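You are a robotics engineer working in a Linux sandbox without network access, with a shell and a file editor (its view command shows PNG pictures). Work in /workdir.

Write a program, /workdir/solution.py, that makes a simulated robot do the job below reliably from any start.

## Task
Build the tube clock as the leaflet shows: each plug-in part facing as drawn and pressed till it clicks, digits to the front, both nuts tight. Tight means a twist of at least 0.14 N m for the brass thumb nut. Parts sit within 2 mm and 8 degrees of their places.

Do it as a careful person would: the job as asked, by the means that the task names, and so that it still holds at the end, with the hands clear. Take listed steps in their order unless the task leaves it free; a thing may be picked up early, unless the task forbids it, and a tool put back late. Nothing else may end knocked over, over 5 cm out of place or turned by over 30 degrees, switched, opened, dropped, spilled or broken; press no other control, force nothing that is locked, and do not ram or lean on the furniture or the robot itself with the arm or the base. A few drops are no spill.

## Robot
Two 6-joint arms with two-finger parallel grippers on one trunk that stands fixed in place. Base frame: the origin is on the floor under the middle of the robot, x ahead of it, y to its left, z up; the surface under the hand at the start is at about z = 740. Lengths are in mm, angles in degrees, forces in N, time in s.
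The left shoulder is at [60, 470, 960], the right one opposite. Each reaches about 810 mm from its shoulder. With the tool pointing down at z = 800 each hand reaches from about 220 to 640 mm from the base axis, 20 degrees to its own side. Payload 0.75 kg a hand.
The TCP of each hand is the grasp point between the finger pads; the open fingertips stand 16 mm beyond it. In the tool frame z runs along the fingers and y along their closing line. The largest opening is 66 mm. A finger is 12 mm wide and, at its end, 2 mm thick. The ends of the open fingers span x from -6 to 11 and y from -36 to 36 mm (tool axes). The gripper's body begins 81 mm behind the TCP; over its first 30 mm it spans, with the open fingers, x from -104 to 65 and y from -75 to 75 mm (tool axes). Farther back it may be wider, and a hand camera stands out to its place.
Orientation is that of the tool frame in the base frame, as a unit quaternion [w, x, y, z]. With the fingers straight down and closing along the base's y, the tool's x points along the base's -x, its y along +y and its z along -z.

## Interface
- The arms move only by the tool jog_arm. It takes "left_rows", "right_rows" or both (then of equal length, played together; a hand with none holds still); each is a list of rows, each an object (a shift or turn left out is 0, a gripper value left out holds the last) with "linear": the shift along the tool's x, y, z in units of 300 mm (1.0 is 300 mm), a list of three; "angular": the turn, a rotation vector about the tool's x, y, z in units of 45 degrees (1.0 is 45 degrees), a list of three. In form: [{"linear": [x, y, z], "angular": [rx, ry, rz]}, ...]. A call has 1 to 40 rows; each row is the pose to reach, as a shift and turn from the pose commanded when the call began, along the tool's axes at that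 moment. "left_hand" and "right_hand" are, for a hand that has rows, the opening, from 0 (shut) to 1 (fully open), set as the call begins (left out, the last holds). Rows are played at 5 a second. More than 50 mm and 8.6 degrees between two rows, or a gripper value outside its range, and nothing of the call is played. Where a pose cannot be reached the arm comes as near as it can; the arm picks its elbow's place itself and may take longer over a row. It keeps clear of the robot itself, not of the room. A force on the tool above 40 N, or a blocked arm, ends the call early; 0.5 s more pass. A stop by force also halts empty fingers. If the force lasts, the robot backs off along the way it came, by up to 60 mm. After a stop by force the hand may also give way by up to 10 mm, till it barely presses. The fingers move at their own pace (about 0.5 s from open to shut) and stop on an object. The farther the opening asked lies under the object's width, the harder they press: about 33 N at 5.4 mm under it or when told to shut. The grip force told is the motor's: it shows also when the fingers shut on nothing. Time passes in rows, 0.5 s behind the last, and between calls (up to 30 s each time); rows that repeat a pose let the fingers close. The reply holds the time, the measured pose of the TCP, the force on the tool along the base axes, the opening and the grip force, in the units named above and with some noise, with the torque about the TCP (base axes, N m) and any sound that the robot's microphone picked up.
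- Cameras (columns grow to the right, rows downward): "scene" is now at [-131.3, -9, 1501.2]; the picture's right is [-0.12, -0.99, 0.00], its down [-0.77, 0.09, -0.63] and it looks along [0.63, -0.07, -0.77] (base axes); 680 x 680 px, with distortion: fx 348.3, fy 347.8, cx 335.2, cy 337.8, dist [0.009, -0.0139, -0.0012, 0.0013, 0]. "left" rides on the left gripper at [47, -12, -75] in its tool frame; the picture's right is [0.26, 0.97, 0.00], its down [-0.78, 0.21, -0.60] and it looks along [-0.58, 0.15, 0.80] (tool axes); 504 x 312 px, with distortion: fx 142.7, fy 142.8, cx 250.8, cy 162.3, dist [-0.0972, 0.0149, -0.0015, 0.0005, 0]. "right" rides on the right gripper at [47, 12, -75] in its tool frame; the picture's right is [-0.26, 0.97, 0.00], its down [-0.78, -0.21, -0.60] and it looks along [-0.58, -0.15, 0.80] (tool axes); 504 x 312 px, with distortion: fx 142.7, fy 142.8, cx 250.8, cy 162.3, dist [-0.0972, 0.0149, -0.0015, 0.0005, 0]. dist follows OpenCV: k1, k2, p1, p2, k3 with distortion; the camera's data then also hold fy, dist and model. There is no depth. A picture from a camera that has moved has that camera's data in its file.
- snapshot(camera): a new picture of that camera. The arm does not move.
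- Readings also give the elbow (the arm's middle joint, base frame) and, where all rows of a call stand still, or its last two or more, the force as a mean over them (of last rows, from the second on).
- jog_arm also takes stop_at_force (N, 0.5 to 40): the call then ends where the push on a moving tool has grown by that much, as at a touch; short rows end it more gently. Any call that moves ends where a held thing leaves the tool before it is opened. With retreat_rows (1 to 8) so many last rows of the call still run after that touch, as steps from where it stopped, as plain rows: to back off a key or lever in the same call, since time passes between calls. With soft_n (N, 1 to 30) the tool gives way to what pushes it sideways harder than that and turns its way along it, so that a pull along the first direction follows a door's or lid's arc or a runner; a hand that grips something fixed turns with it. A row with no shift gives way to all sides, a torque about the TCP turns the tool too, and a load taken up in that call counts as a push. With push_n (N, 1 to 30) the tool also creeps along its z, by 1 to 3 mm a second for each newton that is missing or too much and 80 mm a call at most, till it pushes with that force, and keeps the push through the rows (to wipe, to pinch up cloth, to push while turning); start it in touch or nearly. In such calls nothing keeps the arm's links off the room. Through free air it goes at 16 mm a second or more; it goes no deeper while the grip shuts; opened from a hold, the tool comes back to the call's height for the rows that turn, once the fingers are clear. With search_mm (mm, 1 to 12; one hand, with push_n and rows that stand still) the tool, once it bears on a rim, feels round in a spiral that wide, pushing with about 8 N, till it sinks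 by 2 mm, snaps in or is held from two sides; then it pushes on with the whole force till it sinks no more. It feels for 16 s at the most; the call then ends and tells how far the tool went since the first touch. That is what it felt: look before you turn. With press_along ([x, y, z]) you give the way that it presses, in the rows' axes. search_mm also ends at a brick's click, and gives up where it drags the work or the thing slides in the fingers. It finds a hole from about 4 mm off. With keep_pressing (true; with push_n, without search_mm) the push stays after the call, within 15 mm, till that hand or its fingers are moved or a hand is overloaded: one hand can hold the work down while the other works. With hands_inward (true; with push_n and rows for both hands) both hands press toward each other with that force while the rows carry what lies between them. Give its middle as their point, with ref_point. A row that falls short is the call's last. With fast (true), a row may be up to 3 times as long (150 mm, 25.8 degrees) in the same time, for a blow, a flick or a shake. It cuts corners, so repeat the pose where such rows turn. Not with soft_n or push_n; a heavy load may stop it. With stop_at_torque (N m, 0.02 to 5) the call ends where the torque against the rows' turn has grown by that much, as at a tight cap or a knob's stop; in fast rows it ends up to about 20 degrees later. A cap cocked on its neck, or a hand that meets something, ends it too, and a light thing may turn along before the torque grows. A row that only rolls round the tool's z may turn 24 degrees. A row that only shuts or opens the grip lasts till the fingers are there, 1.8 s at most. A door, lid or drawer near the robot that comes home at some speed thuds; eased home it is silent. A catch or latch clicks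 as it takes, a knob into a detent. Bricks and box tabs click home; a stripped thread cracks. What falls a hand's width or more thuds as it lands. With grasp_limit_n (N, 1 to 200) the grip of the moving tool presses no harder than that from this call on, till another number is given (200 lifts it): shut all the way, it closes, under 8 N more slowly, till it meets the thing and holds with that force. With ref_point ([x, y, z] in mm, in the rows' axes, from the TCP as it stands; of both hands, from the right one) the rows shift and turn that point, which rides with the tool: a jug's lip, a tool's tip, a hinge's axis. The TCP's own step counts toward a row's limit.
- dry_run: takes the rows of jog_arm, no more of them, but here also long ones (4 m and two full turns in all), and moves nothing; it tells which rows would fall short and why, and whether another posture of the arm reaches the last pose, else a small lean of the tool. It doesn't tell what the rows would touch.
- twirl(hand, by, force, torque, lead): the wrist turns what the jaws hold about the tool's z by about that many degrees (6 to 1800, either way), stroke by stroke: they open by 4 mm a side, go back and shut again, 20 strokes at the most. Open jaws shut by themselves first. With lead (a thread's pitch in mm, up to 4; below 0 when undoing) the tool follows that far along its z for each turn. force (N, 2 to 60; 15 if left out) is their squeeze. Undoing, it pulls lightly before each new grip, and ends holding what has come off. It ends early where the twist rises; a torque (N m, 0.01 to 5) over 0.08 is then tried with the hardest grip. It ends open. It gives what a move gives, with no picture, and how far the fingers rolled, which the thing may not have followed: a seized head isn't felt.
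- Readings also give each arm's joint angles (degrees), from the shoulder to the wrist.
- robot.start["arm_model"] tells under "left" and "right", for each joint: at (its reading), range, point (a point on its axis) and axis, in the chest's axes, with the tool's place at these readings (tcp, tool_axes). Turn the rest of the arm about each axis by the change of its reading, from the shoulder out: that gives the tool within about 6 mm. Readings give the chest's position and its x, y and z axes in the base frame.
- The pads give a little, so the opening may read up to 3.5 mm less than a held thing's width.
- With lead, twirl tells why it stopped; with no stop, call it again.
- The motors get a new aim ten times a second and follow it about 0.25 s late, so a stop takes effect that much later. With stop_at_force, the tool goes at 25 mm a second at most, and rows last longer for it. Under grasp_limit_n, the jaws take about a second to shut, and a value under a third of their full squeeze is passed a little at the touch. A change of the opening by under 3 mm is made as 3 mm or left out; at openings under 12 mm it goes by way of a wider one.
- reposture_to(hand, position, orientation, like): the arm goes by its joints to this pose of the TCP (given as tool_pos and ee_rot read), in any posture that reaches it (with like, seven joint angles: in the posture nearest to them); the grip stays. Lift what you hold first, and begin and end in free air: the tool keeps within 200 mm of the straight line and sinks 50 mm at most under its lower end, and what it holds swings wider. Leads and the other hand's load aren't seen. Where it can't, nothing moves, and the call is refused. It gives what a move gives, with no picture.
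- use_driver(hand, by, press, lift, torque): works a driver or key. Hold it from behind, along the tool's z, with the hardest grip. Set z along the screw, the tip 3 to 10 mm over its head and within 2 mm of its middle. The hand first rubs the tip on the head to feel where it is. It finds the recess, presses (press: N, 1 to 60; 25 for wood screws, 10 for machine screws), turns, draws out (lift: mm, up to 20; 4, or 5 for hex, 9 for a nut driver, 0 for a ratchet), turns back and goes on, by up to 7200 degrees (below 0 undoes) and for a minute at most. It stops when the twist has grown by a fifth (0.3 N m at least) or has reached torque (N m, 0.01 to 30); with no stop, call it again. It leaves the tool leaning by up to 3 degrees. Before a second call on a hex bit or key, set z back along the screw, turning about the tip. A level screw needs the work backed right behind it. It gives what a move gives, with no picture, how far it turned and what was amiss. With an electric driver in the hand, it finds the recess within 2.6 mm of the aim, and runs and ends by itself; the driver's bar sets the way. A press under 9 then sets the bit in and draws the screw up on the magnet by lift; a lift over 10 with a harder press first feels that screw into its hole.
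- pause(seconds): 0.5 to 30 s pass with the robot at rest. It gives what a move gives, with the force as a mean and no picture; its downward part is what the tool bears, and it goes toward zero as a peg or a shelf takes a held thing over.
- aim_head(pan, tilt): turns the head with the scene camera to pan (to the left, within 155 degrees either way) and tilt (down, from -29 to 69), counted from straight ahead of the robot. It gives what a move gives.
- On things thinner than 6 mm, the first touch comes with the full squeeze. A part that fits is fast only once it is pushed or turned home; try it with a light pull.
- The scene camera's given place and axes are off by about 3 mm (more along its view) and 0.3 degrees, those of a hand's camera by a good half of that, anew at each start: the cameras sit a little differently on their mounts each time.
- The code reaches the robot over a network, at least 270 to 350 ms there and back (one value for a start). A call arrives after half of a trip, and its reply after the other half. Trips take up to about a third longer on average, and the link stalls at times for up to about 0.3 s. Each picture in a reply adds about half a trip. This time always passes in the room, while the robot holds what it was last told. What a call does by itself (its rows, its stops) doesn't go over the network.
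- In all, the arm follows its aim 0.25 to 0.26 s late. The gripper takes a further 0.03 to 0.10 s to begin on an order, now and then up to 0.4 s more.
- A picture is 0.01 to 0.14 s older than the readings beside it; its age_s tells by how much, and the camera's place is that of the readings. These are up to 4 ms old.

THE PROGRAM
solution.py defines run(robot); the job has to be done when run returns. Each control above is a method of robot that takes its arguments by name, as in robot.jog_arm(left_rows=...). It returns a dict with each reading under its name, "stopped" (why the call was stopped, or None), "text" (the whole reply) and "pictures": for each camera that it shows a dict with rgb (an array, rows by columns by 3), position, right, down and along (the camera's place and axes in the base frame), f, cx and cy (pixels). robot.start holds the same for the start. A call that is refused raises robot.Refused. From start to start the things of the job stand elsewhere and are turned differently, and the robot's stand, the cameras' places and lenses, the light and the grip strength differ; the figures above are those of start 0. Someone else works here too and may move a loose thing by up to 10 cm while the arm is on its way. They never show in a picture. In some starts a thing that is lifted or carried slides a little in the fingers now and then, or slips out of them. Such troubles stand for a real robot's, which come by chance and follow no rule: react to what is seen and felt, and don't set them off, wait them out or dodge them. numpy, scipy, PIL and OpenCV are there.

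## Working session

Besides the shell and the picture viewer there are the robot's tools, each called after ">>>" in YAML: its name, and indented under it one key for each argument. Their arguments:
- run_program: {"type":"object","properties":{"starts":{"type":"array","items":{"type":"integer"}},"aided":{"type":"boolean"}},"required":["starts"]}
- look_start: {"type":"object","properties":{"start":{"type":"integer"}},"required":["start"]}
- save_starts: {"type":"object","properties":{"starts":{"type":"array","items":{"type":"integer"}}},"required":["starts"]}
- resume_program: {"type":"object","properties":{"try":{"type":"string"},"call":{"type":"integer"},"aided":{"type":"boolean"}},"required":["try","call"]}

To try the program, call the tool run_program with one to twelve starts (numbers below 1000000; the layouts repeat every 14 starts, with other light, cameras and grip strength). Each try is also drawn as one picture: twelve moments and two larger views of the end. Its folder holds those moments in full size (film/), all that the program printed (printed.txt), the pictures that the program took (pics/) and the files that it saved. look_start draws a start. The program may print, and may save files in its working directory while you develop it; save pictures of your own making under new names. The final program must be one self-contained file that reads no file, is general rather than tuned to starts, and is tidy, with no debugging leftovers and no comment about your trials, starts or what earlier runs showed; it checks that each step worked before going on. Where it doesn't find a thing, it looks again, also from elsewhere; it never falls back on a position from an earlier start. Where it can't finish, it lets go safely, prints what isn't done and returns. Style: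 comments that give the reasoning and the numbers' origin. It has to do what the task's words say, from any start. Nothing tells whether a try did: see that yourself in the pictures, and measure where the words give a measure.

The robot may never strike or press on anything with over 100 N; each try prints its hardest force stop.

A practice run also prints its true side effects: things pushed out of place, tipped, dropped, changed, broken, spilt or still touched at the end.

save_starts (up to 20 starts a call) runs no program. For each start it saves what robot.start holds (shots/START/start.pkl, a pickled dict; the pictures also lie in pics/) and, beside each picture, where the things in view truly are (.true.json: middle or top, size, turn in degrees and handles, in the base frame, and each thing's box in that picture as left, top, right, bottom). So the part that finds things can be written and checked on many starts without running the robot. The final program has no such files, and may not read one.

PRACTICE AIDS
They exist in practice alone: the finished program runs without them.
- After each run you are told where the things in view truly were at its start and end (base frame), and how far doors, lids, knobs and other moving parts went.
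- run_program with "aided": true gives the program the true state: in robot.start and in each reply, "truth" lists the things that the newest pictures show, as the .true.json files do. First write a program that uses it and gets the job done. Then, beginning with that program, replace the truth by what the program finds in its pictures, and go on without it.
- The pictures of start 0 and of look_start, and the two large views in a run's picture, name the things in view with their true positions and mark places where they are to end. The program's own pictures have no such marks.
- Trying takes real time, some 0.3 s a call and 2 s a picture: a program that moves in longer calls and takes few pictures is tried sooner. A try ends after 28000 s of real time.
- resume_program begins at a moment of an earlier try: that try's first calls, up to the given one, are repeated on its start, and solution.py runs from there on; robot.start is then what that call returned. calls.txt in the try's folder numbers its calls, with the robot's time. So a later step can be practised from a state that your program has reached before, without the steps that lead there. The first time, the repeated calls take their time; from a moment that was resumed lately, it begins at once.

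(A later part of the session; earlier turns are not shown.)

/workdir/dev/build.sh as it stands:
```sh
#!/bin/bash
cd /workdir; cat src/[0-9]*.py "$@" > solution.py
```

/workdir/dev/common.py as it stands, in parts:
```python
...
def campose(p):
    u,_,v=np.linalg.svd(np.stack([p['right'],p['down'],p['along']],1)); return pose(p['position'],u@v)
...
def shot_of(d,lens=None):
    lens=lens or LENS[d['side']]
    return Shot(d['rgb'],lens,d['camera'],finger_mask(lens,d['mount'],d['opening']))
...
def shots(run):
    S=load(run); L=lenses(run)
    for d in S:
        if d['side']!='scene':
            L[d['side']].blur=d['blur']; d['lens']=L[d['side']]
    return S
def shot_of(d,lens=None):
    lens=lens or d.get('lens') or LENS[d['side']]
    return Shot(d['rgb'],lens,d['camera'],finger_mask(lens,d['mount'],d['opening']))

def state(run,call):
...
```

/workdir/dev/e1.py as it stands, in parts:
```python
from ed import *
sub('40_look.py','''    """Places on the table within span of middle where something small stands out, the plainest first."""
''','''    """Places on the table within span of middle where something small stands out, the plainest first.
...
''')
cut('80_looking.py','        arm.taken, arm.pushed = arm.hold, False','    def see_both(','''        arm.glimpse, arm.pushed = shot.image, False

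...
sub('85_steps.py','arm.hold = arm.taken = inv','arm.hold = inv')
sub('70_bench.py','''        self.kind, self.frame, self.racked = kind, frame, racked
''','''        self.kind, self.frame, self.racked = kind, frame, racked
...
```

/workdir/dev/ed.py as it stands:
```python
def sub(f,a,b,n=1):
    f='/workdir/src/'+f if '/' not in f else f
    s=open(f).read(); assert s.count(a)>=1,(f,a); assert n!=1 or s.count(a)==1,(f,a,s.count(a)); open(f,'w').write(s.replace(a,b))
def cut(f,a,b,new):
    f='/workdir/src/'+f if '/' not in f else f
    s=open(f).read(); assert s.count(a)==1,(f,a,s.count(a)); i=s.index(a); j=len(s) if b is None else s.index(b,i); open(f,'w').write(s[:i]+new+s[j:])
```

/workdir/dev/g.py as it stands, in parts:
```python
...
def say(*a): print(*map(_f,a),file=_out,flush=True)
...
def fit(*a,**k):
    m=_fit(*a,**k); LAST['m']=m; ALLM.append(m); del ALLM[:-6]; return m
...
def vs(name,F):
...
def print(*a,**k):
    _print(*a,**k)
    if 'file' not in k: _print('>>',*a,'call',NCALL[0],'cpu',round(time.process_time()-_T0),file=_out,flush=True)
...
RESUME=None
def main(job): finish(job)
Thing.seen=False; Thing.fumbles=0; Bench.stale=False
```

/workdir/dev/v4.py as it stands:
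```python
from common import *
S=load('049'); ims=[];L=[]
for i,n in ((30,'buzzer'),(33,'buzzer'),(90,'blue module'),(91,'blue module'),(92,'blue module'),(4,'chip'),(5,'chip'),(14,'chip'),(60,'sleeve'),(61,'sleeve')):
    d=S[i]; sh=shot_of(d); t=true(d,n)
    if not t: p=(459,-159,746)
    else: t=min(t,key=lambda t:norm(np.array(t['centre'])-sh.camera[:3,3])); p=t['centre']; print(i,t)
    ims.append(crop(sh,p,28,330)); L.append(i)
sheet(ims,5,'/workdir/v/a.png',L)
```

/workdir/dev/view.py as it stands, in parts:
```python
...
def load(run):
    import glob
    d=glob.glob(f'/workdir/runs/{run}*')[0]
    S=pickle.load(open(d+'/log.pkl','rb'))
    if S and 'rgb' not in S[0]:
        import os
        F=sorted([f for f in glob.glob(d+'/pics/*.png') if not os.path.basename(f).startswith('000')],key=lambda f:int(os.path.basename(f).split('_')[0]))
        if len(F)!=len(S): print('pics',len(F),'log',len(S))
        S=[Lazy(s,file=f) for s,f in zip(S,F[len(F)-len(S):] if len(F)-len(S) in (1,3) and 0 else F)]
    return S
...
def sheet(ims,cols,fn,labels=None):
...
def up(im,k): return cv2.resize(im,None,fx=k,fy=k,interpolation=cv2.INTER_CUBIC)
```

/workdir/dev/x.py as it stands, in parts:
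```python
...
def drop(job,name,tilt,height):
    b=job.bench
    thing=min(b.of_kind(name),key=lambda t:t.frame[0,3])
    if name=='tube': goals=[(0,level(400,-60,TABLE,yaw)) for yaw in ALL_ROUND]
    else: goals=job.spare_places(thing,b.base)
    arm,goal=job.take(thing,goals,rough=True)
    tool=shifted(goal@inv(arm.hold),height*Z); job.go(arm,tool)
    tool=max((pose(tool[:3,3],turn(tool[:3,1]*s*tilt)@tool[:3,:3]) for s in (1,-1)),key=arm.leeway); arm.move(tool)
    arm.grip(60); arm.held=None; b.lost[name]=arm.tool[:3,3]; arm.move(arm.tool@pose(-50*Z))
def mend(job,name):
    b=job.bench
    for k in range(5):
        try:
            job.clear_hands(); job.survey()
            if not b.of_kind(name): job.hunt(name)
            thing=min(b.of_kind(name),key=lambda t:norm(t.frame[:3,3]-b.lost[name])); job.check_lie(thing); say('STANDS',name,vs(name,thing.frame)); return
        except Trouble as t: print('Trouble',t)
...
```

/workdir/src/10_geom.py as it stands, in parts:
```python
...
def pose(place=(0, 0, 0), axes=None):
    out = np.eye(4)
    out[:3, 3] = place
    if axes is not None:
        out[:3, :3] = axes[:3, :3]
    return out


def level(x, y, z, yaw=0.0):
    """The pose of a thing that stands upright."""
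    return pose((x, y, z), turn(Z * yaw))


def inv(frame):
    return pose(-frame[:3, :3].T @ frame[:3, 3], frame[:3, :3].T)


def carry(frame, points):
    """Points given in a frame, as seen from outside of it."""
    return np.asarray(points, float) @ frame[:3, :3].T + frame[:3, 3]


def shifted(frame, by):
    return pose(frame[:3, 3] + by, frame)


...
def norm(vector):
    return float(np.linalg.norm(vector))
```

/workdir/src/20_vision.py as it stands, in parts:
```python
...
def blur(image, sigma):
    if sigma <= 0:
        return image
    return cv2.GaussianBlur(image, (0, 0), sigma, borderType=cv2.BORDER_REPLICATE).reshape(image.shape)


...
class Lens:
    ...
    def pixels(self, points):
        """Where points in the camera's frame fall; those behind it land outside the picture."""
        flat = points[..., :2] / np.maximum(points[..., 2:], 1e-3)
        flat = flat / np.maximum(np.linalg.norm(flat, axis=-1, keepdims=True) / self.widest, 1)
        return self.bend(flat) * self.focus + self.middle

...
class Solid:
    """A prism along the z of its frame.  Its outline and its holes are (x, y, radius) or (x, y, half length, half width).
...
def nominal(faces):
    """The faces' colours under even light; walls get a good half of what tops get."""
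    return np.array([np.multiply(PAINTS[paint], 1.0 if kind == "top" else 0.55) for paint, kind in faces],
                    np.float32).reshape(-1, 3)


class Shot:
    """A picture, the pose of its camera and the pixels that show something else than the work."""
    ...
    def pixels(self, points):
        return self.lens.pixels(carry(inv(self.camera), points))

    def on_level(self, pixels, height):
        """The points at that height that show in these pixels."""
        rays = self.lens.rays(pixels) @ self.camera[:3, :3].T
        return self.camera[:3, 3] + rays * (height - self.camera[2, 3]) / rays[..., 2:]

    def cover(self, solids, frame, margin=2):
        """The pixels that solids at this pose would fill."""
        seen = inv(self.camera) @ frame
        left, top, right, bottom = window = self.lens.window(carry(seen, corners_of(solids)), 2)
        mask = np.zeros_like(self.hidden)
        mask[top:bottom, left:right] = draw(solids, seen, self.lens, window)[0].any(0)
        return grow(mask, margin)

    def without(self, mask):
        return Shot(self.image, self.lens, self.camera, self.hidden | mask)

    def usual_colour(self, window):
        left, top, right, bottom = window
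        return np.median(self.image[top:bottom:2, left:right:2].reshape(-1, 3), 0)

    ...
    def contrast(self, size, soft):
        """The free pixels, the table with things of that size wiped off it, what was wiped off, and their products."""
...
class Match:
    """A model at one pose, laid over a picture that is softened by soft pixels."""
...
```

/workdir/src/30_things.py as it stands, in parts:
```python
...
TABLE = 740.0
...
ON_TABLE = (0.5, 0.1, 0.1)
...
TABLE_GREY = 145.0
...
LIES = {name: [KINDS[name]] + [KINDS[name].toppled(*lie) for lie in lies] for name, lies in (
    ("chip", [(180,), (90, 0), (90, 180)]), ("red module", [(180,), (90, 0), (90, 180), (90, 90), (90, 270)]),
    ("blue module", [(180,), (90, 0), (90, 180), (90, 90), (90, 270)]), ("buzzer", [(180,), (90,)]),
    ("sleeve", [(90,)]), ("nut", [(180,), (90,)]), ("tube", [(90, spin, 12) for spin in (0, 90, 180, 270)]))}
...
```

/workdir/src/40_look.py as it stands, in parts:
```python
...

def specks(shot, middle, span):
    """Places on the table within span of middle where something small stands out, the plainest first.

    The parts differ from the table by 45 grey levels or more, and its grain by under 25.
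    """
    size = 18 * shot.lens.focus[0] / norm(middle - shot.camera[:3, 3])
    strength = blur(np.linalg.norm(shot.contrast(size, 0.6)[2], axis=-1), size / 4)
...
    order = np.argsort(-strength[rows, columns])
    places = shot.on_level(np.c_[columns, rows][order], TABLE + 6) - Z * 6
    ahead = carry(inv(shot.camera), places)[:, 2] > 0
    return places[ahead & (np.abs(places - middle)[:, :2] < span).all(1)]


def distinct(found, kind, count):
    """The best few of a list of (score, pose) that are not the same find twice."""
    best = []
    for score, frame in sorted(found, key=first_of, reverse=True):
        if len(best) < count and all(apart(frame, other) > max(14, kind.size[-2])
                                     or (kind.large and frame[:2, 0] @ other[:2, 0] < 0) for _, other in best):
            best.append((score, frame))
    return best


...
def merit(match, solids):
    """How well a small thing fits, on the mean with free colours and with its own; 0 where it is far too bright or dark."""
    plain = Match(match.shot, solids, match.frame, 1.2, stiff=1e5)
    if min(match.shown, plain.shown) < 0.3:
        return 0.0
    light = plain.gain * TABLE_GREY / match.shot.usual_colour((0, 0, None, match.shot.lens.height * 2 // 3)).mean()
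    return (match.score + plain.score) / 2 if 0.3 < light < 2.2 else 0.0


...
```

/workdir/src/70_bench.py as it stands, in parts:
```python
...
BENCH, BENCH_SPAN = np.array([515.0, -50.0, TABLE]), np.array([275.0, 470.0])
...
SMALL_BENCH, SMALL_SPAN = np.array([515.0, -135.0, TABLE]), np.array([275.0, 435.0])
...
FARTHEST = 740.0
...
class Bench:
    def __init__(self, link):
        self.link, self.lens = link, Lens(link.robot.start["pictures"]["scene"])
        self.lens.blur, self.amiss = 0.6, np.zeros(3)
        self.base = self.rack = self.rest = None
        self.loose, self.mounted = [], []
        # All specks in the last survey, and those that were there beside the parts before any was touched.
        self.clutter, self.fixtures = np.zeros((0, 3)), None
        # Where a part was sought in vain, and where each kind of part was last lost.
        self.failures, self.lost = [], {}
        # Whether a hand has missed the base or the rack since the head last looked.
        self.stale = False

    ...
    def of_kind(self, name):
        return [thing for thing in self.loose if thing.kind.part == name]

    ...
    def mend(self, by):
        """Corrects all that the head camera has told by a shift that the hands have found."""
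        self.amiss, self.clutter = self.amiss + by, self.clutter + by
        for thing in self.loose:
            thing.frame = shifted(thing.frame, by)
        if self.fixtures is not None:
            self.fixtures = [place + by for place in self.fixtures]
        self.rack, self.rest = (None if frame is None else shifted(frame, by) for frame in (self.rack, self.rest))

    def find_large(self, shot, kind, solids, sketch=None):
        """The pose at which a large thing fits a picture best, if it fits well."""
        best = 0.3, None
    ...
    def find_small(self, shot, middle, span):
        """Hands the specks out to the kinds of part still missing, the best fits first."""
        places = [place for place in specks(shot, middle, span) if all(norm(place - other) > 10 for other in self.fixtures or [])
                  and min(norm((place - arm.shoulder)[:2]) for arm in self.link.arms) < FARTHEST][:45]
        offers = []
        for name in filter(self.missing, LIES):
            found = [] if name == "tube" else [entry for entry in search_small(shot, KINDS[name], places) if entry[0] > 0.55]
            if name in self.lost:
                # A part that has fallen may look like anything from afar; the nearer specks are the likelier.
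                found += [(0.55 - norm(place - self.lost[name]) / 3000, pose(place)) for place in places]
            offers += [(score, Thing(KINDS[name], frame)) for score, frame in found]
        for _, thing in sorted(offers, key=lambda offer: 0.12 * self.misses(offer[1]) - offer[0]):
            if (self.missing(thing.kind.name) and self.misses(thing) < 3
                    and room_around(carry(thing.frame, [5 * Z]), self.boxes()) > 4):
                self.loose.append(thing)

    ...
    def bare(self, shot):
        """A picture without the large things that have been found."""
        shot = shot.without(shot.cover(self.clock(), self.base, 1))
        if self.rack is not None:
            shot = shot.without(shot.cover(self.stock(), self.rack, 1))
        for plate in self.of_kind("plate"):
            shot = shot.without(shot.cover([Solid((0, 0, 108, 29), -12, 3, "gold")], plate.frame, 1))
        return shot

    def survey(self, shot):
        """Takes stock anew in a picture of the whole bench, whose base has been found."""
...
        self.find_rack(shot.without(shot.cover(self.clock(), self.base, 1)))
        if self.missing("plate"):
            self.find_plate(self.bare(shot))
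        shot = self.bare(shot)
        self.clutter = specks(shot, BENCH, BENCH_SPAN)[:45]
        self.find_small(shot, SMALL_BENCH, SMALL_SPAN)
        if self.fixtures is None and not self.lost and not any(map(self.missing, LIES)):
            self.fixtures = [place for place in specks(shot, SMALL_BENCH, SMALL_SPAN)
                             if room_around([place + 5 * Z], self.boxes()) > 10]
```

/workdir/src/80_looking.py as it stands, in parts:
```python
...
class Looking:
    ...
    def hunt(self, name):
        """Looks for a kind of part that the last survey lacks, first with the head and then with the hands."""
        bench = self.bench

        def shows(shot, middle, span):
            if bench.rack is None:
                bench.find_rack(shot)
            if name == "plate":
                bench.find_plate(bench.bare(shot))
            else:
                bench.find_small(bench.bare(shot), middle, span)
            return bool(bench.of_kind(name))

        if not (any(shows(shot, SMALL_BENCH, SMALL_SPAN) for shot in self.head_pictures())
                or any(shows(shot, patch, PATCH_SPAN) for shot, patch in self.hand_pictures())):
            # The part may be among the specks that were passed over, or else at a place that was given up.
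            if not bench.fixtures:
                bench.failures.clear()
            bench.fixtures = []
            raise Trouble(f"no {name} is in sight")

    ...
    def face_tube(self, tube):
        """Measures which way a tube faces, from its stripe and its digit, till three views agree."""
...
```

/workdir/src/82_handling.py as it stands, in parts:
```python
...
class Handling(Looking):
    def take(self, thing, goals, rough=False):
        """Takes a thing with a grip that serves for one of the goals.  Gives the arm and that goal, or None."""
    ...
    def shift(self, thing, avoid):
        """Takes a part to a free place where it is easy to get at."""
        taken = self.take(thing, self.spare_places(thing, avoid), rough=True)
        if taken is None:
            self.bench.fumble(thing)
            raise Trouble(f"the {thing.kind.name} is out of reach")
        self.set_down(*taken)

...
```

View /workdir/v/a.png

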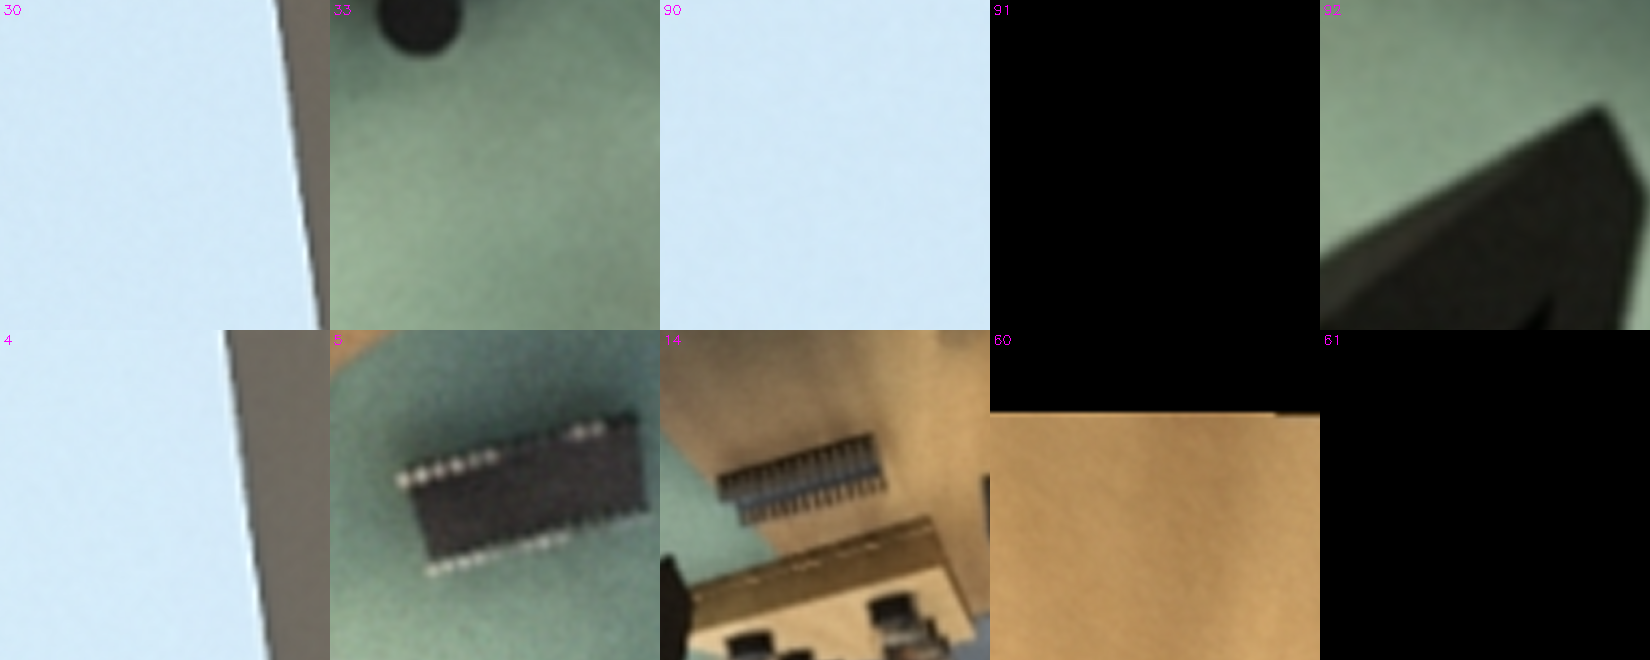

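```bash
cd /workdir/dev; export OMP_NUM_THREADS=1; python - <<'E'
from ed import *
sub('/workdir/dev/view.py',"F[len(F)-len(S):] if len(F)-len(S) in (1,3) and 0 else F","F[len(F)-len(S):] if len(F)>len(S) else F")
sub('/workdir/dev/view.py',"        if len(F)!=len(S): print('pics',len(F),'log',len(S))\n","")
E
sed -i 's/(60,.sleeve.),(61,.sleeve.)/(109,"blue module"),(108,"blue module")/; s/; print(i,t)//' v4.py; python v4.py
```

```text
(no output)
```

View /workdir/v/a.png

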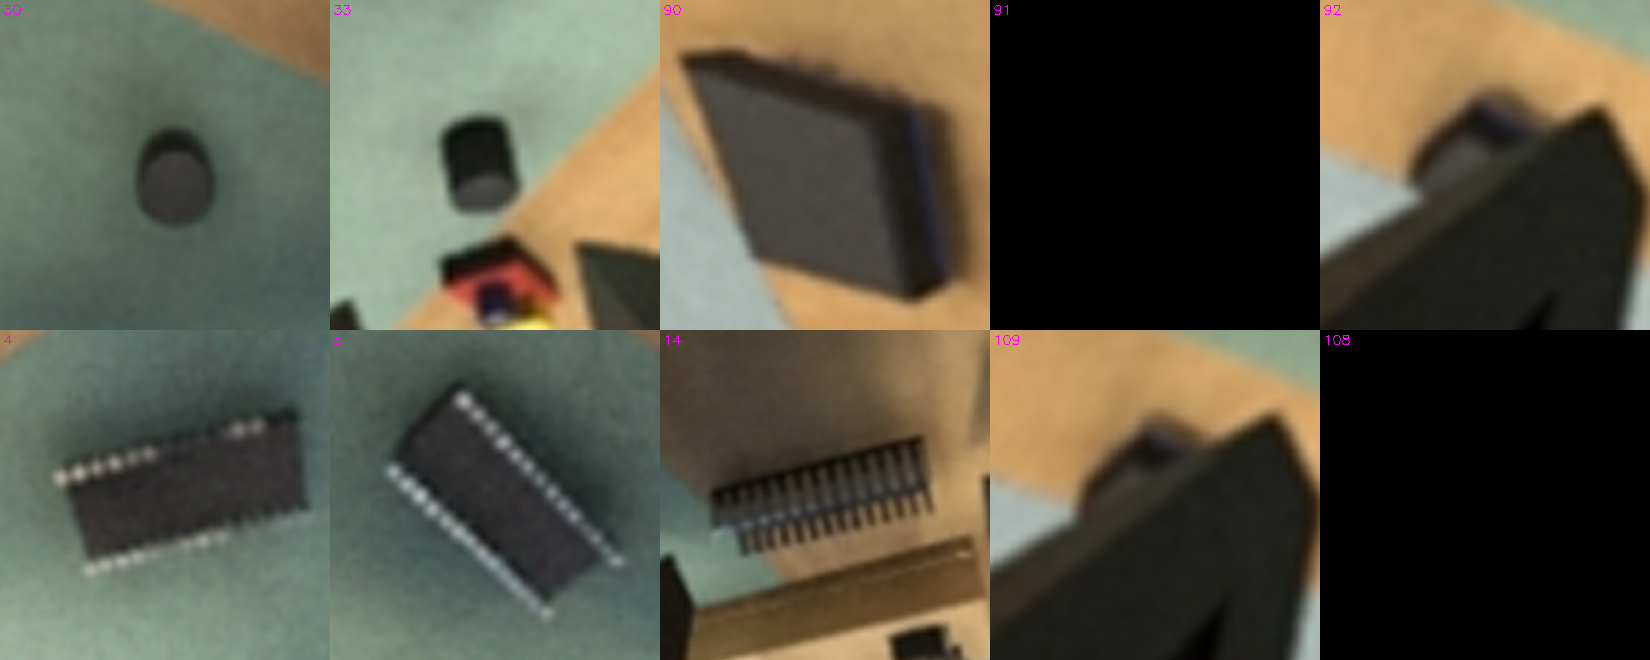

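```bash
cd /workdir/dev; export OMP_NUM_THREADS=1; grep "^survey #\(89\|93\|97\|44\)" ../runs/049*/out.txt | cut -c1-330; cat > v5.py <<'E'
from common import *
S=shots('049'); sh=shot_of(S[33]); k=LIES['buzzer'][1]
m=fit(sh,k.solids,level(459,-159,TABLE),(4,4,*ON_TABLE,.01),(2,1,0)); p=Match(sh,k.solids,m.frame,1.2,stiff=1e5)
print(m.score,p.score,p.gain,sh.usual_colour((0,0,None,200)),m.colours)
S=shots('048_start23'); sh=shot_of(S[49]); k=LIES['chip'][1]
m=fit(sh,k.solids,level(302,252,TABLE,75),(4,4,*ON_TABLE,5),(2,1,0)); p=Match(sh,k.solids,m.frame,1.2,stiff=1e5)
print(m.score,p.score,m.shown,p.gain,sh.usual_colour((0,0,None,200)),m.colours)
j=state('048_start23',66); print(len(j.bench.fixtures), np.array([f[:2] for f in j.bench.fixtures if f[1]<-400 and f[0]>500]).round())
E
python v5.py; cat u7.py
```

```text
survey #44 base err [0.9 1.7 0.0] 0.6 chip [-0.4 2.3 0.0] 1.0|red  [0.6 1.4 -0.5] -0.2|plat [0.1 4.5 0.0] 0.6|slee [1.0 2.7 0.0]|slee [5.1 1.3 0.0]|nut [2.8 3.6 0.0]|nut [5.3 5.7 0.0]|blue [6.9 2.4 -0.5] -14.0|buzz [268.0 -13.9 0.0] tilt 180 rack 
survey #89 base err [0.9 1.7 0.0] 0.7 chip [-0.4 2.3 0.0] 1.0|red  [0.6 1.4 -0.5] -0.2|slee [1.2 1.6 0.0] tilt 180|nut [1.1 1.3 0.0]|plat [0.2 4.5 0.0] 0.5|slee [5.1 1.3 0.0]|nut [5.3 5.7 0.0]|buzz [478.0 -147.7]|blue [12.7 109.6 -0.5] -17.0 tilt 180 rack 
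survey #93 base err [0.9 1.7 0.0] 0.7 chip [-0.4 2.3 0.0] 1.0|red  [0.6 1.4 -0.5] -0.2|slee [1.2 1.6 0.0] tilt 180|nut [1.1 1.3 0.0]|plat [0.2 4.5 0.0] 0.6|slee [5.1 1.3 0.0]|nut [5.3 5.7 0.0]|buzz [478.0 -147.7]|blue [12.7 109.6 -0.5] -17.0 tilt 180 rack 
survey #97 base err [0.9 1.7 0.0] 0.6 chip [-0.4 2.3 0.0] 1.0|red  [0.6 1.4 -0.5] -0.2|slee [1.2 1.6 0.0] tilt 180|nut [1.1 1.3 0.0]|plat [0.2 4.5 0.0] 0.5|slee [5.1 1.3 0.0]|nut [5.3 5.7 0.0]|buzz [478.0 -147.7]|blue [148.5 -29.3 -0.5] -167.0 tilt 180 rack 
0.8959503620862961 0.914664052426815 1.9891198 [121. 138. 104.] [[ 91.    95.8   89.46]
 [ 32.39  36.84  31.  ]
 [467.44 467.44 467.44]
 [257.09 257.09 257.09]]
0.8848252817988396 0.8179672062397003 1.0 1.5500816 [127. 106.  76.] [[ 59.39  54.36  50.62]
 [ 50.57  42.67  35.15]
 [ 32.4   32.4   34.1 ]
 [199.85 190.54 184.58]
 [ 91.11  87.86  83.15]
 [ 93.49  93.5   93.56]
 [ 93.78  93.78  93.78]
 [121.11 116.99 113.14]
 [364.27 364.27 364.27]
 [200.35 200.35 200.35]
 [139.51 139.51 139.51]
 [ 76.73  76.73  76.73]
 [ 76.73  76.73  76.73]]
145 [[ 731. -554.]
 [ 741. -503.]
 [ 689. -551.]
 [ 687. -504.]
 [ 545. -447.]
 [ 549. -501.]
 [ 545. -549.]
 [ 739. -459.]
 [ 517. -413.]
 [ 516. -483.]
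 [ 706. -404.]]
from common import *
import time
from multiprocessing import Pool
from u3 import sh_,C,N,SM
def work(a):
    k,o=a; rng=np.random.default_rng(k); shot=sh_(o); R={}
    for name in SM:
        if name==o['name']:
            t=o['true']; f=level(*(np.array(t['centre'][:2])+rng.normal(0,2,2)),TABLE,t['yaw']+rng.uniform(-12,12)+90*rng.integers(4))
        elif (o['name'] is None and o['aim'][0]<700) or k%8==0: f=level(*o['aim'][:2],TABLE,rng.uniform(0,360))
        else: continue
        R[name]=recognise(shot,KINDS[name],f,25)
    return dict(o,R=R)
if __name__=='__main__':
    t=time.time()
    with Pool(2) as p: O=p.map(work,list(enumerate(C+N)),4)
    print(time.time()-t)
    for name in SM:
        P=[];Ng=[]
        for o in O:
            if name not in o['R']: continue
            s,F=o['R'][name]; tag=o['run'][-2:]+'#%d'%o['i']
            if o['name']==name:
                t=o['true']; P.append((round(s,2),round(norm(F[:2,3]-t['centre'][:2])),0 if KINDS[name].round else round(abs(wrap(yaw_of(F)-t['yaw']))),tag))
            else: Ng.append((round(s,2),tag+' '+str(o['name'])[:4]))
        print('==',name,sorted(P)[:4],[p for p in P if p[1]>8 or p[2]>4]); print('    neg',sorted(Ng)[::-1][:6])
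```

```bash
cd /workdir/dev; export OMP_NUM_THREADS=1; cat > v6.py <<'E'
from common import *
S=shots('049'); j=state('048_start23',66); b=j.bench
d=S[89]; sh=Shot(d['rgb'],b.lens,shifted(campose(d['picture']),b.amiss))
P=specks(sh,SMALL_BENCH,SMALL_SPAN); k=4
im=up(d['rgb'],k).copy()
for q in sh.pixels(P+6*Z): cv2.circle(im,tuple((q*k+1.5).astype(int).tolist()),3,(255,0,255),-1)
for q in sh.pixels(np.array(b.fixtures)+6*Z): cv2.circle(im,tuple((q*k+1.5).astype(int).tolist()),7,(0,255,255),1)
sheet([im[900:1600,1000:2400]],1,'/workdir/v/a.png'); print([p[:2].round() for p in P if abs(p[1]+388)<40])
E
python v6.py
```

```text
[array([ 520., -385.]), array([ 452., -416.]), array([ 664., -417.])]
```

View /workdir/v/a.png

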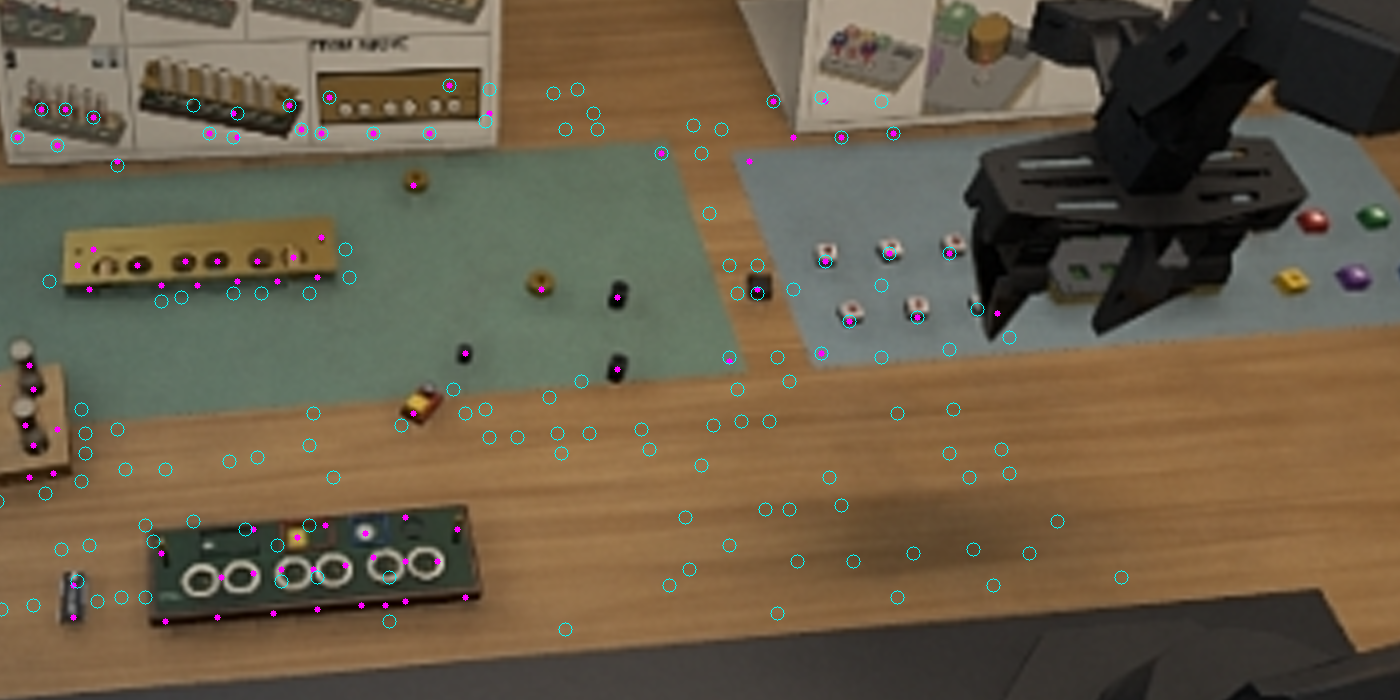

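```bash
cd /workdir/dev; export OMP_NUM_THREADS=1; cat > e3.py <<'E'
from ed import *
cut('40_look.py','def specks(','def distinct(','''def standing_out(shot, middle):
    """By how many grey levels each spot of a small part's size differs from the table round it."""
    size = 18 * shot.lens.focus[0] / norm(middle - shot.camera[:3, 3])
    return blur(np.linalg.norm(shot.contrast(size, 0.6)[2], axis=-1), size / 4)


def specks(shot, middle, span, fixtures=None):
    """Places on the table within span of middle where something small stands out, the plainest first.

    The parts stand out by 45 grey levels or more, and the table's grain by under 25.  fixtures is a picture of what
    stood out before and is no part.
    """
    strength = standing_out(shot, middle)
    rows, columns = np.nonzero((strength == cv2.dilate(strength, np.ones((5, 5)))) & (strength > 26))
    places, strength = shot.on_level(np.c_[columns, rows], TABLE + 6), strength[rows, columns]
    good = (carry(inv(shot.camera), places)[:, 2] > 0) & (np.abs(places - middle)[:, :2] < span).all(1)
    if fixtures is not None:
        good &= map_coordinates(fixtures.image, fixtures.pixels(places).T[::-1], order=1) < 0.6 * strength
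    return places[good][np.argsort(-strength[good])] - Z * 6


''')
sub('40_look.py','''    light = plain.gain * TABLE_GREY / match.shot.usual_colour((0, 0, None, match.shot.lens.height * 2 // 3)).mean()
    return (match.score + plain.score) / 2 if 0.3 < light < 2.2 else 0.0''','''    light = match.shot.usual_colour((0, 0, None, match.shot.lens.height * 2 // 3)).mean() / TABLE_GREY
    own = (plain.shares[..., 1:] @ nominal(plain.faces)).mean(-1).sum() / plain.body.sum()
    # Sheen adds up to 70 grey levels, also to what is black.
    return (match.score + plain.score) / 2 if 0.3 < plain.gain / light < 1.6 + 70 / own else 0.0''')
sub('70_bench.py','''        # All specks in the last survey, and those that were there beside the parts before any was touched.''','''        # All specks in the last survey, and what stood out beside the parts before any was touched.''')
sub('70_bench.py','''            self.fixtures = [place + by for place in self.fixtures]''','''            self.fixtures.camera = shifted(self.fixtures.camera, by)''')
cut('70_bench.py','        places = [place for place in specks(shot, middle, span) if all','        offers = []','''        places = [place for place in specks(shot, middle, span, self.fixtures)
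                  if min(norm((place - arm.shoulder)[:2]) for arm in self.link.arms) < FARTHEST][:45]
''')
sub('70_bench.py','''                # A part that has fallen may look like anything from afar; the nearer specks are the likelier.
                found += [(0.55 - norm(place - self.lost[name]) / 3000, pose(place)) for place in places]''','''                # A part that has fallen may look like anything from afar; the nearer and plainer specks are the likelier.
                found += [(0.55 - norm(place - self.lost[name]) / 3000 - 0.01 * rank, pose(place))
                          for rank, place in enumerate(places)]''')
cut('70_bench.py','        for plate in self.of_kind("plate"):','    def survey(','''        for thing in self.loose:
            if thing.kind.name == "plate":
                shot = shot.without(shot.cover([Solid((0, 0, 108, 29), -12, 3, "gold")], thing.frame, 1))
            elif not thing.racked:
                shot = shot.without(shot.cover(thing.kind.solids, thing.frame, 2))
        return shot

''')
cut('70_bench.py','            self.fixtures = [place for place in specks(',None,'''            self.fixtures = Shot(cv2.dilate(standing_out(self.bare(shot), BENCH), np.ones((3, 3))), shot.lens, shot.camera)
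''')
sub('70_bench.py','''        if self.fixtures is None and not self.lost and''','''        if self.fixtures is None and not (self.lost or self.mounted) and''')
sub('80_looking.py','''            if not bench.fixtures:
                bench.failures.clear()
            bench.fixtures = []''','''            if bench.fixtures is None:
                bench.failures.clear()
            bench.fixtures = None''')
E
python e3.py; sed -n '/def find_small/,$p' ../src/70_bench.py
```

```text
    def find_small(self, shot, middle, span):
        """Hands the specks out to the kinds of part still missing, the best fits first."""
        places = [place for place in specks(shot, middle, span, self.fixtures)
                  if min(norm((place - arm.shoulder)[:2]) for arm in self.link.arms) < FARTHEST][:45]
        offers = []
        for name in filter(self.missing, LIES):
            found = [] if name == "tube" else [entry for entry in search_small(shot, KINDS[name], places) if entry[0] > 0.55]
            if name in self.lost:
                # A part that has fallen may look like anything from afar; the nearer and plainer specks are the likelier.
                found += [(0.55 - norm(place - self.lost[name]) / 3000 - 0.01 * rank, pose(place))
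                          for rank, place in enumerate(places)]
            offers += [(score, Thing(KINDS[name], frame)) for score, frame in found]
        for _, thing in sorted(offers, key=lambda offer: 0.12 * self.misses(offer[1]) - offer[0]):
            if (self.missing(thing.kind.name) and self.misses(thing) < 3
                    and room_around(carry(thing.frame, [5 * Z]), self.boxes()) > 4):
                self.loose.append(thing)

    def misses(self, thing):
        return sum(name == thing.kind.part and apart(frame, thing.frame) < 14 for name, frame in self.failures)

    def put_by(self, thing):
        """Notes that a part was not found at its place.  It may be there all the same, and lie askew."""
        thing.seen = False
        self.failures.append((thing.kind.part, thing.frame))
        self.lost.setdefault(thing.kind.part, thing.frame[:3, 3])
        if thing.perched and self.misses(thing) >= 3:
            self.loose.remove(thing)

    def fumble(self, thing):
        """Notes that a part was not got hold of.  It may have toppled, and at every third time it is doubted."""
        thing.fumbles += 1
        self.lost.setdefault(thing.kind.part, thing.frame[:3, 3])
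        if thing.fumbles % 3 == 0:
            self.put_by(thing)

    def missing(self, name):
        return len(self.of_kind(name)) < len(self.wanted(name))

    def bare(self, shot):
        """A picture without the large things that have been found."""
        shot = shot.without(shot.cover(self.clock(), self.base, 1))
        if self.rack is not None:
            shot = shot.without(shot.cover(self.stock(), self.rack, 1))
        for thing in self.loose:
            if thing.kind.name == "plate":
                shot = shot.without(shot.cover([Solid((0, 0, 108, 29), -12, 3, "gold")], thing.frame, 1))
            elif not thing.racked:
                shot = shot.without(shot.cover(thing.kind.solids, thing.frame, 2))
        return shot

    def survey(self, shot):
        """Takes stock anew in a picture of the whole bench, whose base has been found."""
        self.stale, self.loose = False, [thing for thing in self.loose if thing.racked or thing.perched or thing.seen]
        self.find_rack(shot.without(shot.cover(self.clock(), self.base, 1)))
        if self.missing("plate"):
            self.find_plate(self.bare(shot))
        shot = self.bare(shot)
        self.clutter = specks(shot, BENCH, BENCH_SPAN)[:45]
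        self.find_small(shot, SMALL_BENCH, SMALL_SPAN)
        if self.fixtures is None and not (self.lost or self.mounted) and not any(map(self.missing, LIES)):
            self.fixtures = Shot(cv2.dilate(standing_out(self.bare(shot), BENCH), np.ones((3, 3))), shot.lens, shot.camera)
```

```bash
cd /workdir/dev; export OMP_NUM_THREADS=1; python - <<'E'
from ed import *
cut('/workdir/dev/x.py','def main(job):',None,'''def main(job):
    job.bench.fixtures=None; job.survey()
    for name,tilt,h in (('tube',35,30),('blue module',50,70),('red module',65,60),('buzzer',50,60),('nut',75,70),('tube',25,40)):
        say('=== DROP',name)
        try: drop(job,name,tilt,h)
        except Trouble as t: print('Trouble in drop',t)
        t=mend(job,name)
        if t and name=='tube':
            try: job.face_tube(t); job.shift(t,job.bench.base)
            except Trouble as e: print('Trouble',e)
''')
sub('/workdir/dev/x.py',"vs(name,thing.frame)); return","vs(name,thing.frame)); return thing")
sub('/workdir/dev/x.py',"    arm,goal=job.take(thing,goals,rough=True)","    if name=='tube': job.face_tube(thing)\n    arm,goal=job.take(thing,goals,rough=True)")
sub('/workdir/dev/x.py',"level(400,-60,TABLE,yaw)","level(410,90,TABLE,yaw)")
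E
./build.sh dev/g.py dev/x.py
```

```text
(no output)
```

>>> resume_program:
  try: "048_start23"
  call: 66
  aided: true

```text
start 23: the program ran to its end; ended at 1358 s after 415 calls; force stops 0; side effects: kp switch2 was pushed out of place; picture: runs/050_start23/film.png
truly, at the start (base frame, mm): clock base middle [319.0, -158.0, 764.0], turned -97.0 degrees; gold cover plate middle [591.0, 47.0, 753.0], turned -91.0 degrees; black sleeve middle [444.0, -260.0, 749.0], turned -166.0 degrees; black sleeve middle [409.0, -56.0, 749.0], turned -157.0 degrees; controller chip middle [451.0, 43.0, 744.0], turned 75.0 degrees; red power module middle [472.0, -114.0, 748.0], turned -15.0 degrees; blue timer module middle [653.0, -415.0, 746.0], turned 104.0 degrees; brass thumb nut middle [563.0, -254.0, 746.0], turned -18.0 degrees; brass thumb nut middle [659.0, -135.0, 746.0], turned -87.0 degrees; digit tube middle [400.0, 260.0, 778.0], turned -77.0 degrees; digit tube middle [404.0, 214.0, 778.0], turned -99.0 degrees; digit tube middle [408.0, 168.0, 778.0], turned -60.0 degrees; digit tube middle [451.0, 265.0, 778.0], turned -90.0 degrees; digit tube middle [456.0, 219.0, 778.0], turned -73.0 degrees; digit tube middle [460.0, 173.0, 778.0], turned -113.0 degrees; tube rack middle [430.0, 216.0, 748.0], turned -85.0 degrees
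truly, at the end (base frame, mm): clock base middle [297.0, -20.0, 764.0], turned -90.0 degrees; gold cover plate middle [591.0, 47.0, 753.0], turned -91.0 degrees; black sleeve middle [444.0, -260.0, 749.0], turned -166.0 degrees; black sleeve middle [409.0, -56.0, 749.0], turned -157.0 degrees; controller chip middle [451.0, 43.0, 744.0], turned 75.0 degrees; red power module middle [340.0, -252.0, 748.0], turned -120.0 degrees; blue timer module middle [494.0, -449.0, 746.0], turned 157.0 degrees; brass thumb nut middle [485.0, -303.0, 750.0], turned -150.0 degrees; brass thumb nut middle [659.0, -135.0, 746.0], turned -87.0 degrees; digit tube middle [378.0, 59.0, 750.0], turned 45.0 degrees; digit tube middle [502.0, 125.0, 750.0], turned 54.0 degrees; digit tube middle [401.0, 259.0, 778.0], turned -54.0 degrees; digit tube middle [452.0, 264.0, 778.0], turned -90.0 degrees; digit tube middle [456.0, 219.0, 778.0], turned -73.0 degrees; digit tube middle [460.0, 173.0, 778.0], turned -113.0 degrees; tube rack middle [430.0, 216.0, 748.0], turned -85.0 degrees
Trouble no tube lies there
Trouble no tube lies there
Trouble no tube lies there
Trouble no tube lies there
Trouble no tube lies there
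Trouble no nut lies there
Trouble no nut lies there
Trouble no nut lies there
```

```bash
cd /workdir; grep -v "^ line\|== recover" runs/050_start23/out.txt | sed 's/^survey \(#[0-9]*\).*|\(.*\)/survey \1 \2/' | cut -c1-200
```

```text
survey #0 buzz [4.0 2.9 -0.0] rack 
=== DROP tube
  face #3 3 views 0.91 err [-1.7 1.7 0.1] 0.9
  plan tube [398.3 261.7] -76.06 left lean -0 roll -0 w 19.0 to [410.0 90.0] leeway 41.06 24.55
   loose #4 tube 0.77 moved [0.2 0.7 -0.0] err [-1.6 2.4 0.1] 0.9
   loose #5 tube 0.75 moved [0.5 -0.3 -0.0] err [-1.1 2.1 0.1] 0.9
   gripped #6 0.77 moved [0.5 0.4 0.0 0.0] tip 45.27 err [-0.8 3.0 -0.4] 0.9 tilt 1
  took tube open 17.3 grip 32.4 call 90

survey #7 tube [43.4 -51.4 24.0] 133.0 tilt 90 rack 
  lies #10 tub 0.21 -0.25 -0.40 | fal 0.46 0.44 0.36 | fal 0.59 0.31 0.27 | fal 0.28 0.16 0.26 | fal 0.54 0.28 0.35
>> Trouble no tube lies there call 109 cpu 32
survey #11 tube [48.4 -36.7 24.0] 133.0 tilt 90 rack 
  lies #14 tub 0.17 -0.23 -0.06 | fal 0.53 0.37 0.48 | fal 0.68 0.29 0.35 | fal 0.39 0.11 0.39 | fal 0.68 0.31 0.34
>> Trouble no tube lies there call 123 cpu 51
survey #15 tube [-16.3 12.7 24.0] 133.0 tilt 90 rack 
  lies #18 tub 0.07 -0.76 -0.78 | fal 0.42 0.63 0.03 | fal 0.67 0.48 0.33 | fal 0.13 0.47 -0.18 | fal 0.66 0.53 0.49
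>> Trouble no tube lies there call 137 cpu 67
survey #19 tube [19.2 13.2 24.0] 133.0 tilt 90 rack 
  lies #22 tub 0.06 -0.57 -0.70 | fal 0.24 0.64 -0.20 | fal 0.63 0.33 0.48 | fal -0.95 0.21 -1.91 | fal 0.66 0.26 0.47
>> Trouble no tube lies there call 151 cpu 86
survey #23 tube [43.4 -51.4 24.0] 133.0 tilt 90 rack 
  lies #26 tub 0.27 0.08 -0.03 | fal 0.39 0.42 0.38 | fal 0.30 0.16 0.13 | fal 0.23 0.22 0.21 | fal 0.29 0.27 0.19
>> Trouble no tube lies there call 165 cpu 105
=== DROP blue module
  plan blue module [659.9 -412.6] 90.0 right lean 25 roll 0 w 20 to [515.0 -275.0] leeway 18.12 15.51
   loose #27 blue module 0.88 moved [-5.4 -2.2 13.4] err [1.5 0.2 -0.5] -0.6
  plan blue module [654.5 -414.8] 103.36 right lean 30 roll 0 w 20 to [515.0 -375.0] leeway 16.6 26.33
   loose #28 blue module 0.93 moved [0.4 0.4 0.1] err [1.8 0.6 -0.5] -0.5
   loose #29 blue module 0.89 moved [-0.2 0.4 -0.1] err [1.6 0.9 -0.5] -0.6
   table right 0.23 err [1.3 0.9 -0.3] -0.6
   gripped #30 0.9 moved [0.0 0.1 -0.0 -0.5] tip 1.61 err [1.1 1.5 -0.3] 0.9
  took blue module open 19.1 grip 32.9 call 185
survey #31 tube [48.4 -36.7 24.0] 133.0 tilt 90 rack 
  examined #34 blue module [494.3 -447.3] err [0.3 1.7 -0.5] -0.4
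  lies #34 blu 0.71 0.90 0.90 | upt 0.53 0.61 0.65 | fal -0.11 0.57 0.45 | fal -0.08 0.57 0.38 | fal -0.07 0.60 0.41 | fal 0.02 0.56 0.35
STANDS blue module err [0.3 1.7 -0.5] -0.4
=== DROP red module
  plan red module [477.1 -110.8] -20.0 right lean -0 roll -0 w 30 to [415.0 -125.0] leeway 12.93 23.3
   loose #35 red module 0.94 moved [-3.9 -1.4 5.3] err [1.2 1.7 0.0] 0.3
   loose #36 red module 0.94 moved [0.5 -0.2 0.4] err [1.7 1.6 0.0] 0.6
   table right -0.09 err [1.7 1.6 -0.1] 0.6
   gripped #37 0.95 moved [-0.4 -0.1 0.0 -0.2] tip 1.62 err [1.2 1.8 -0.6] 0.8
  took red module open 29.2 grip 32.5 call 216
survey #38 tube [48.4 -36.7 24.0] 133.0 tilt 90 rack 
  examined #41 fallen red module [382.5 -186.1] err [0.5 0.9] tilt 90 z [740.0, 758.0]
  lies #41 red 0.05 0.28 0.31 | upt 0.18 0.46 0.19 | fal 0.72 0.72 0.86 | fal -0.11 0.24 0.54 | fal 0.33 0.38 -0.08 | fal 0.27 0.53 0.31
  plan fallen red module [382.5 -186.1] -71.39 right lean 30 roll 0 w 30.0 to [332.7 -245.8] leeway 8.66 26.91
   loose #42 fallen red module 0.91 moved [-1.3 0.8 0.5] err [-0.8 1.8] tilt 90 z [740.0, 758.0]
   loose #43 fallen red module 0.91 moved [-0.1 -0.1 0.1] err [-1.0 1.7] tilt 90 z [740.0, 758.0]
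   table right -0.13 err [-0.8 1.7] tilt 90 z [740.0, 758.0]
   gripped #44 0.91 moved [0.1 0.1 -0.0 0.0] tip 2.68 err [-0.1 1.3] tilt 90 z [740.0, 758.0]
  took fallen red module open 29.2 grip 33.3 call 243
  examined #47 red module [341.2 -249.3] err [1.2 2.7 -0.5] 0.5
  lies #47 red 0.91 0.89 0.92 | upt 0.49 0.49 0.00 | fal -0.15 -0.07 -0.28 | fal -0.42 0.23 -0.84 | fal -0.05 0.27 -1.18 | fal 0.20 0.33 -0.63
STANDS red module err [1.2 2.7 -0.5] 0.5
=== DROP buzzer
  plan buzzer [521.0 -119.1] 0.0 right lean 10 roll -0 w 12 to [465.0 -125.0] leeway 14.03 22.82
   loose #48 buzzer 0.98 moved [-3.6 -1.6 -0.0] err [0.4 1.3 -0.0]
   loose #49 buzzer 0.98 moved [0.1 0.3 -0.0] err [0.5 1.6 -0.0]
   table right -0.03 err [0.5 1.6 -0.0]
   gripped #50 0.94 moved [-0.8 0.0 0.1 0.0] tip 2.07 err [0.9 2.4 -1.0]
  took buzzer open 10.4 grip 32.8 call 273
survey #51 tube [48.4 -36.7 24.0] 133.0 tilt 90 rack 
  examined #54 fallen buzzer [469.3 -122.4] err [1.3 0.6] tilt 90 z [738.0, 754.0]
  lies #54 buz 0.00 0.48 0.00 | upt 0.59 0.62 0.77 | fal 0.85 0.88 0.96
  plan fallen buzzer [469.3 -122.4] -45.44 right lean 30 roll 0 w 12.0 to [462.2 -195.1] leeway 5.96 17.63
   loose #55 fallen buzzer 0.92 moved [-1.4 0.2 0.5] err [-0.0 0.8] tilt 90 z [738.0, 754.0]
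   loose #56 fallen buzzer 0.91 moved [0.4 0.4 -0.6] err [0.3 1.2] tilt 90 z [738.0, 754.0]
   table right -0.14 err [0.5 1.3] tilt 90 z [738.0, 754.0]
   gripped #57 0.87 moved [-0.1 0.3 0.1 0.6] tip 2.49 err [0.4 1.5] tilt 90 z [739.0, 754.0]
  took fallen buzzer open 10.4 grip 33.2 call 301
  examined #60 buzzer [466.9 -201.8] err [-0.1 1.2 0.0]
  lies #60 buz 0.98 0.98 0.98 | upt 0.66 0.63 0.72 | fal 0.67 0.47 0.68
STANDS buzzer err [-0.1 1.2 0.0]
=== DROP nut
  plan nut [565.8 -250.4] 0.0 right lean -0 roll -0 w 21.0 to [515.0 -225.0] leeway 12.7 19.63
   loose #61 nut 0.96 moved [-2.4 -2.6 0.0] err [0.4 1.0 0.0]
   loose #62 nut 0.97 moved [-0.6 -0.1 0.0] err [-0.1 0.9 0.0]
   table right 0.19 err [-0.2 0.9 0.2]
   gripped #63 0.95 moved [-1.1 0.1 -0.0 -0.0] tip 2.43 err [0.8 2.4 0.2]
  took nut open 19.1 grip 32.6 call 331
survey #64 tube [48.4 -36.7 24.0] 133.0 tilt 90 rack 
  examined #67 upturned nut [500.7 -227.7] err [0.7 0.3] tilt 180 z [740.0, 753.0]
  lies #67 nut 0.56 0.57 0.58 | upt 0.90 0.92 0.80 | fal 0.21 0.28 0.11
  plan upturned nut [500.7 -227.7] 28.8 right lean 45 roll -0 w 21.0 to [493.2 -305.6] leeway 12.24 22.15
   loose #68 upturned nut 0.84 moved [1.2 -0.7 0.0] err [1.9 -0.4] tilt 180 z [740.0, 753.0]
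   loose #69 upturned nut 0.72 moved [0.4 -1.0 0.0] err [2.3 -1.5] tilt 180 z [740.0, 753.0]
   table right -0.11 err [2.2 -1.3] tilt 180 z [740.0, 753.0]
   gripped #70 0.77 moved [-1.5 0.2 1.3 0.0] tip 2.61 err [1.6 0.1] tilt 180 z [741.0, 754.0]
  took upturned nut open 19.1 grip 33.3 call 361
  lies #73 nut 0.20 -0.08 0.09 | upt 0.26 0.07 0.01 | fal 0.43 0.39 0.45
>> Trouble no nut lies there call 377 cpu 180
survey #74 tube [48.4 -36.7 24.0] 133.0 tilt 90 rack 
  lies #77 nut 0.15 -0.02 0.06 | upt 0.23 0.08 0.11 | fal 0.26 0.47 0.40
>> Trouble no nut lies there call 388 cpu 188
survey #78 tube [48.4 -36.7 24.0] 133.0 tilt 90 rack 
  lies #81 nut 0.17 -0.02 0.10 | upt 0.28 0.13 0.03 | fal 0.29 0.46 0.38
>> Trouble no nut lies there call 399 cpu 195
survey #82 tube [85.3 -394.4 24.0] 133.0 tilt 90 rack 
  examined #85 nut [660.1 -133.4] err [1.1 1.6 0.0]
  lies #85 nut 0.93 0.92 0.96 | upt -0.07 0.58 -0.46 | fal 0.13 0.40 0.60
STANDS nut err [1.1 1.6 0.0]
=== DROP tube
  face #88 3 views 0.92 err [-1.2 2.1 0.3] -0.0
  plan tube [402.8 216.1] -99.02 left lean -0 roll -0 w 19.0 to [410.0 90.0] leeway 39.71 24.55
   loose #89 tube 0.80 moved [0.6 0.5 -0.0] err [-0.5 2.6 0.3] -0.0
   loose #90 tube 0.79 moved [-0.1 0.0 -0.0] err [-0.7 2.6 0.3] -0.0
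   gripped #91 0.82 moved [0.1 0.4 0.0 -0.0] tip 44.48 err [-1.1 3.3 0.3] -0.0 tilt 1
  took tube open 17.6 grip 33.3 call 435
survey #92 tube [111.3 -360.4 24.0] -45.0 tilt 90 rack 
STANDS tube err [0.2 2.6 0.0] 156.1
  face #95 3 views 0.93 err [-0.5 2.6 0.2] 0.5
  plan tube [407.5 170.6] -59.53 left lean -0 roll -0 w 19.0 to [398.7 262.2] leeway 34.9 41.09
   loose #96 tube 0.81 moved [0.3 -0.1 -0.0] err [-0.2 2.5 0.2] 0.5
   loose #97 tube 0.77 moved [0.2 0.0 -0.0] err [0.0 2.5 0.2] 0.5
   gripped #98 0.76 moved [0.3 -0.0 0.0 0.0] tip 45.48 err [-0.2 2.8 0.2] 0.5
  took tube open 17.3 grip 33.0 call 465
   held #99 1.0 err [-0.6 2.5 0.4] 0.4
   held #100 1.0 err [-1.4 3.0 -0.1] -0.5
  land [0.0 0.0] 3 calls depth 4.11 at [-1.2 -0.8]
  lower 6.5 depth 8.37 F [-1.8 1.1 -0.5]
  lower 11.0 depth 11.82 F [-1.4 1.5 0.8]
```

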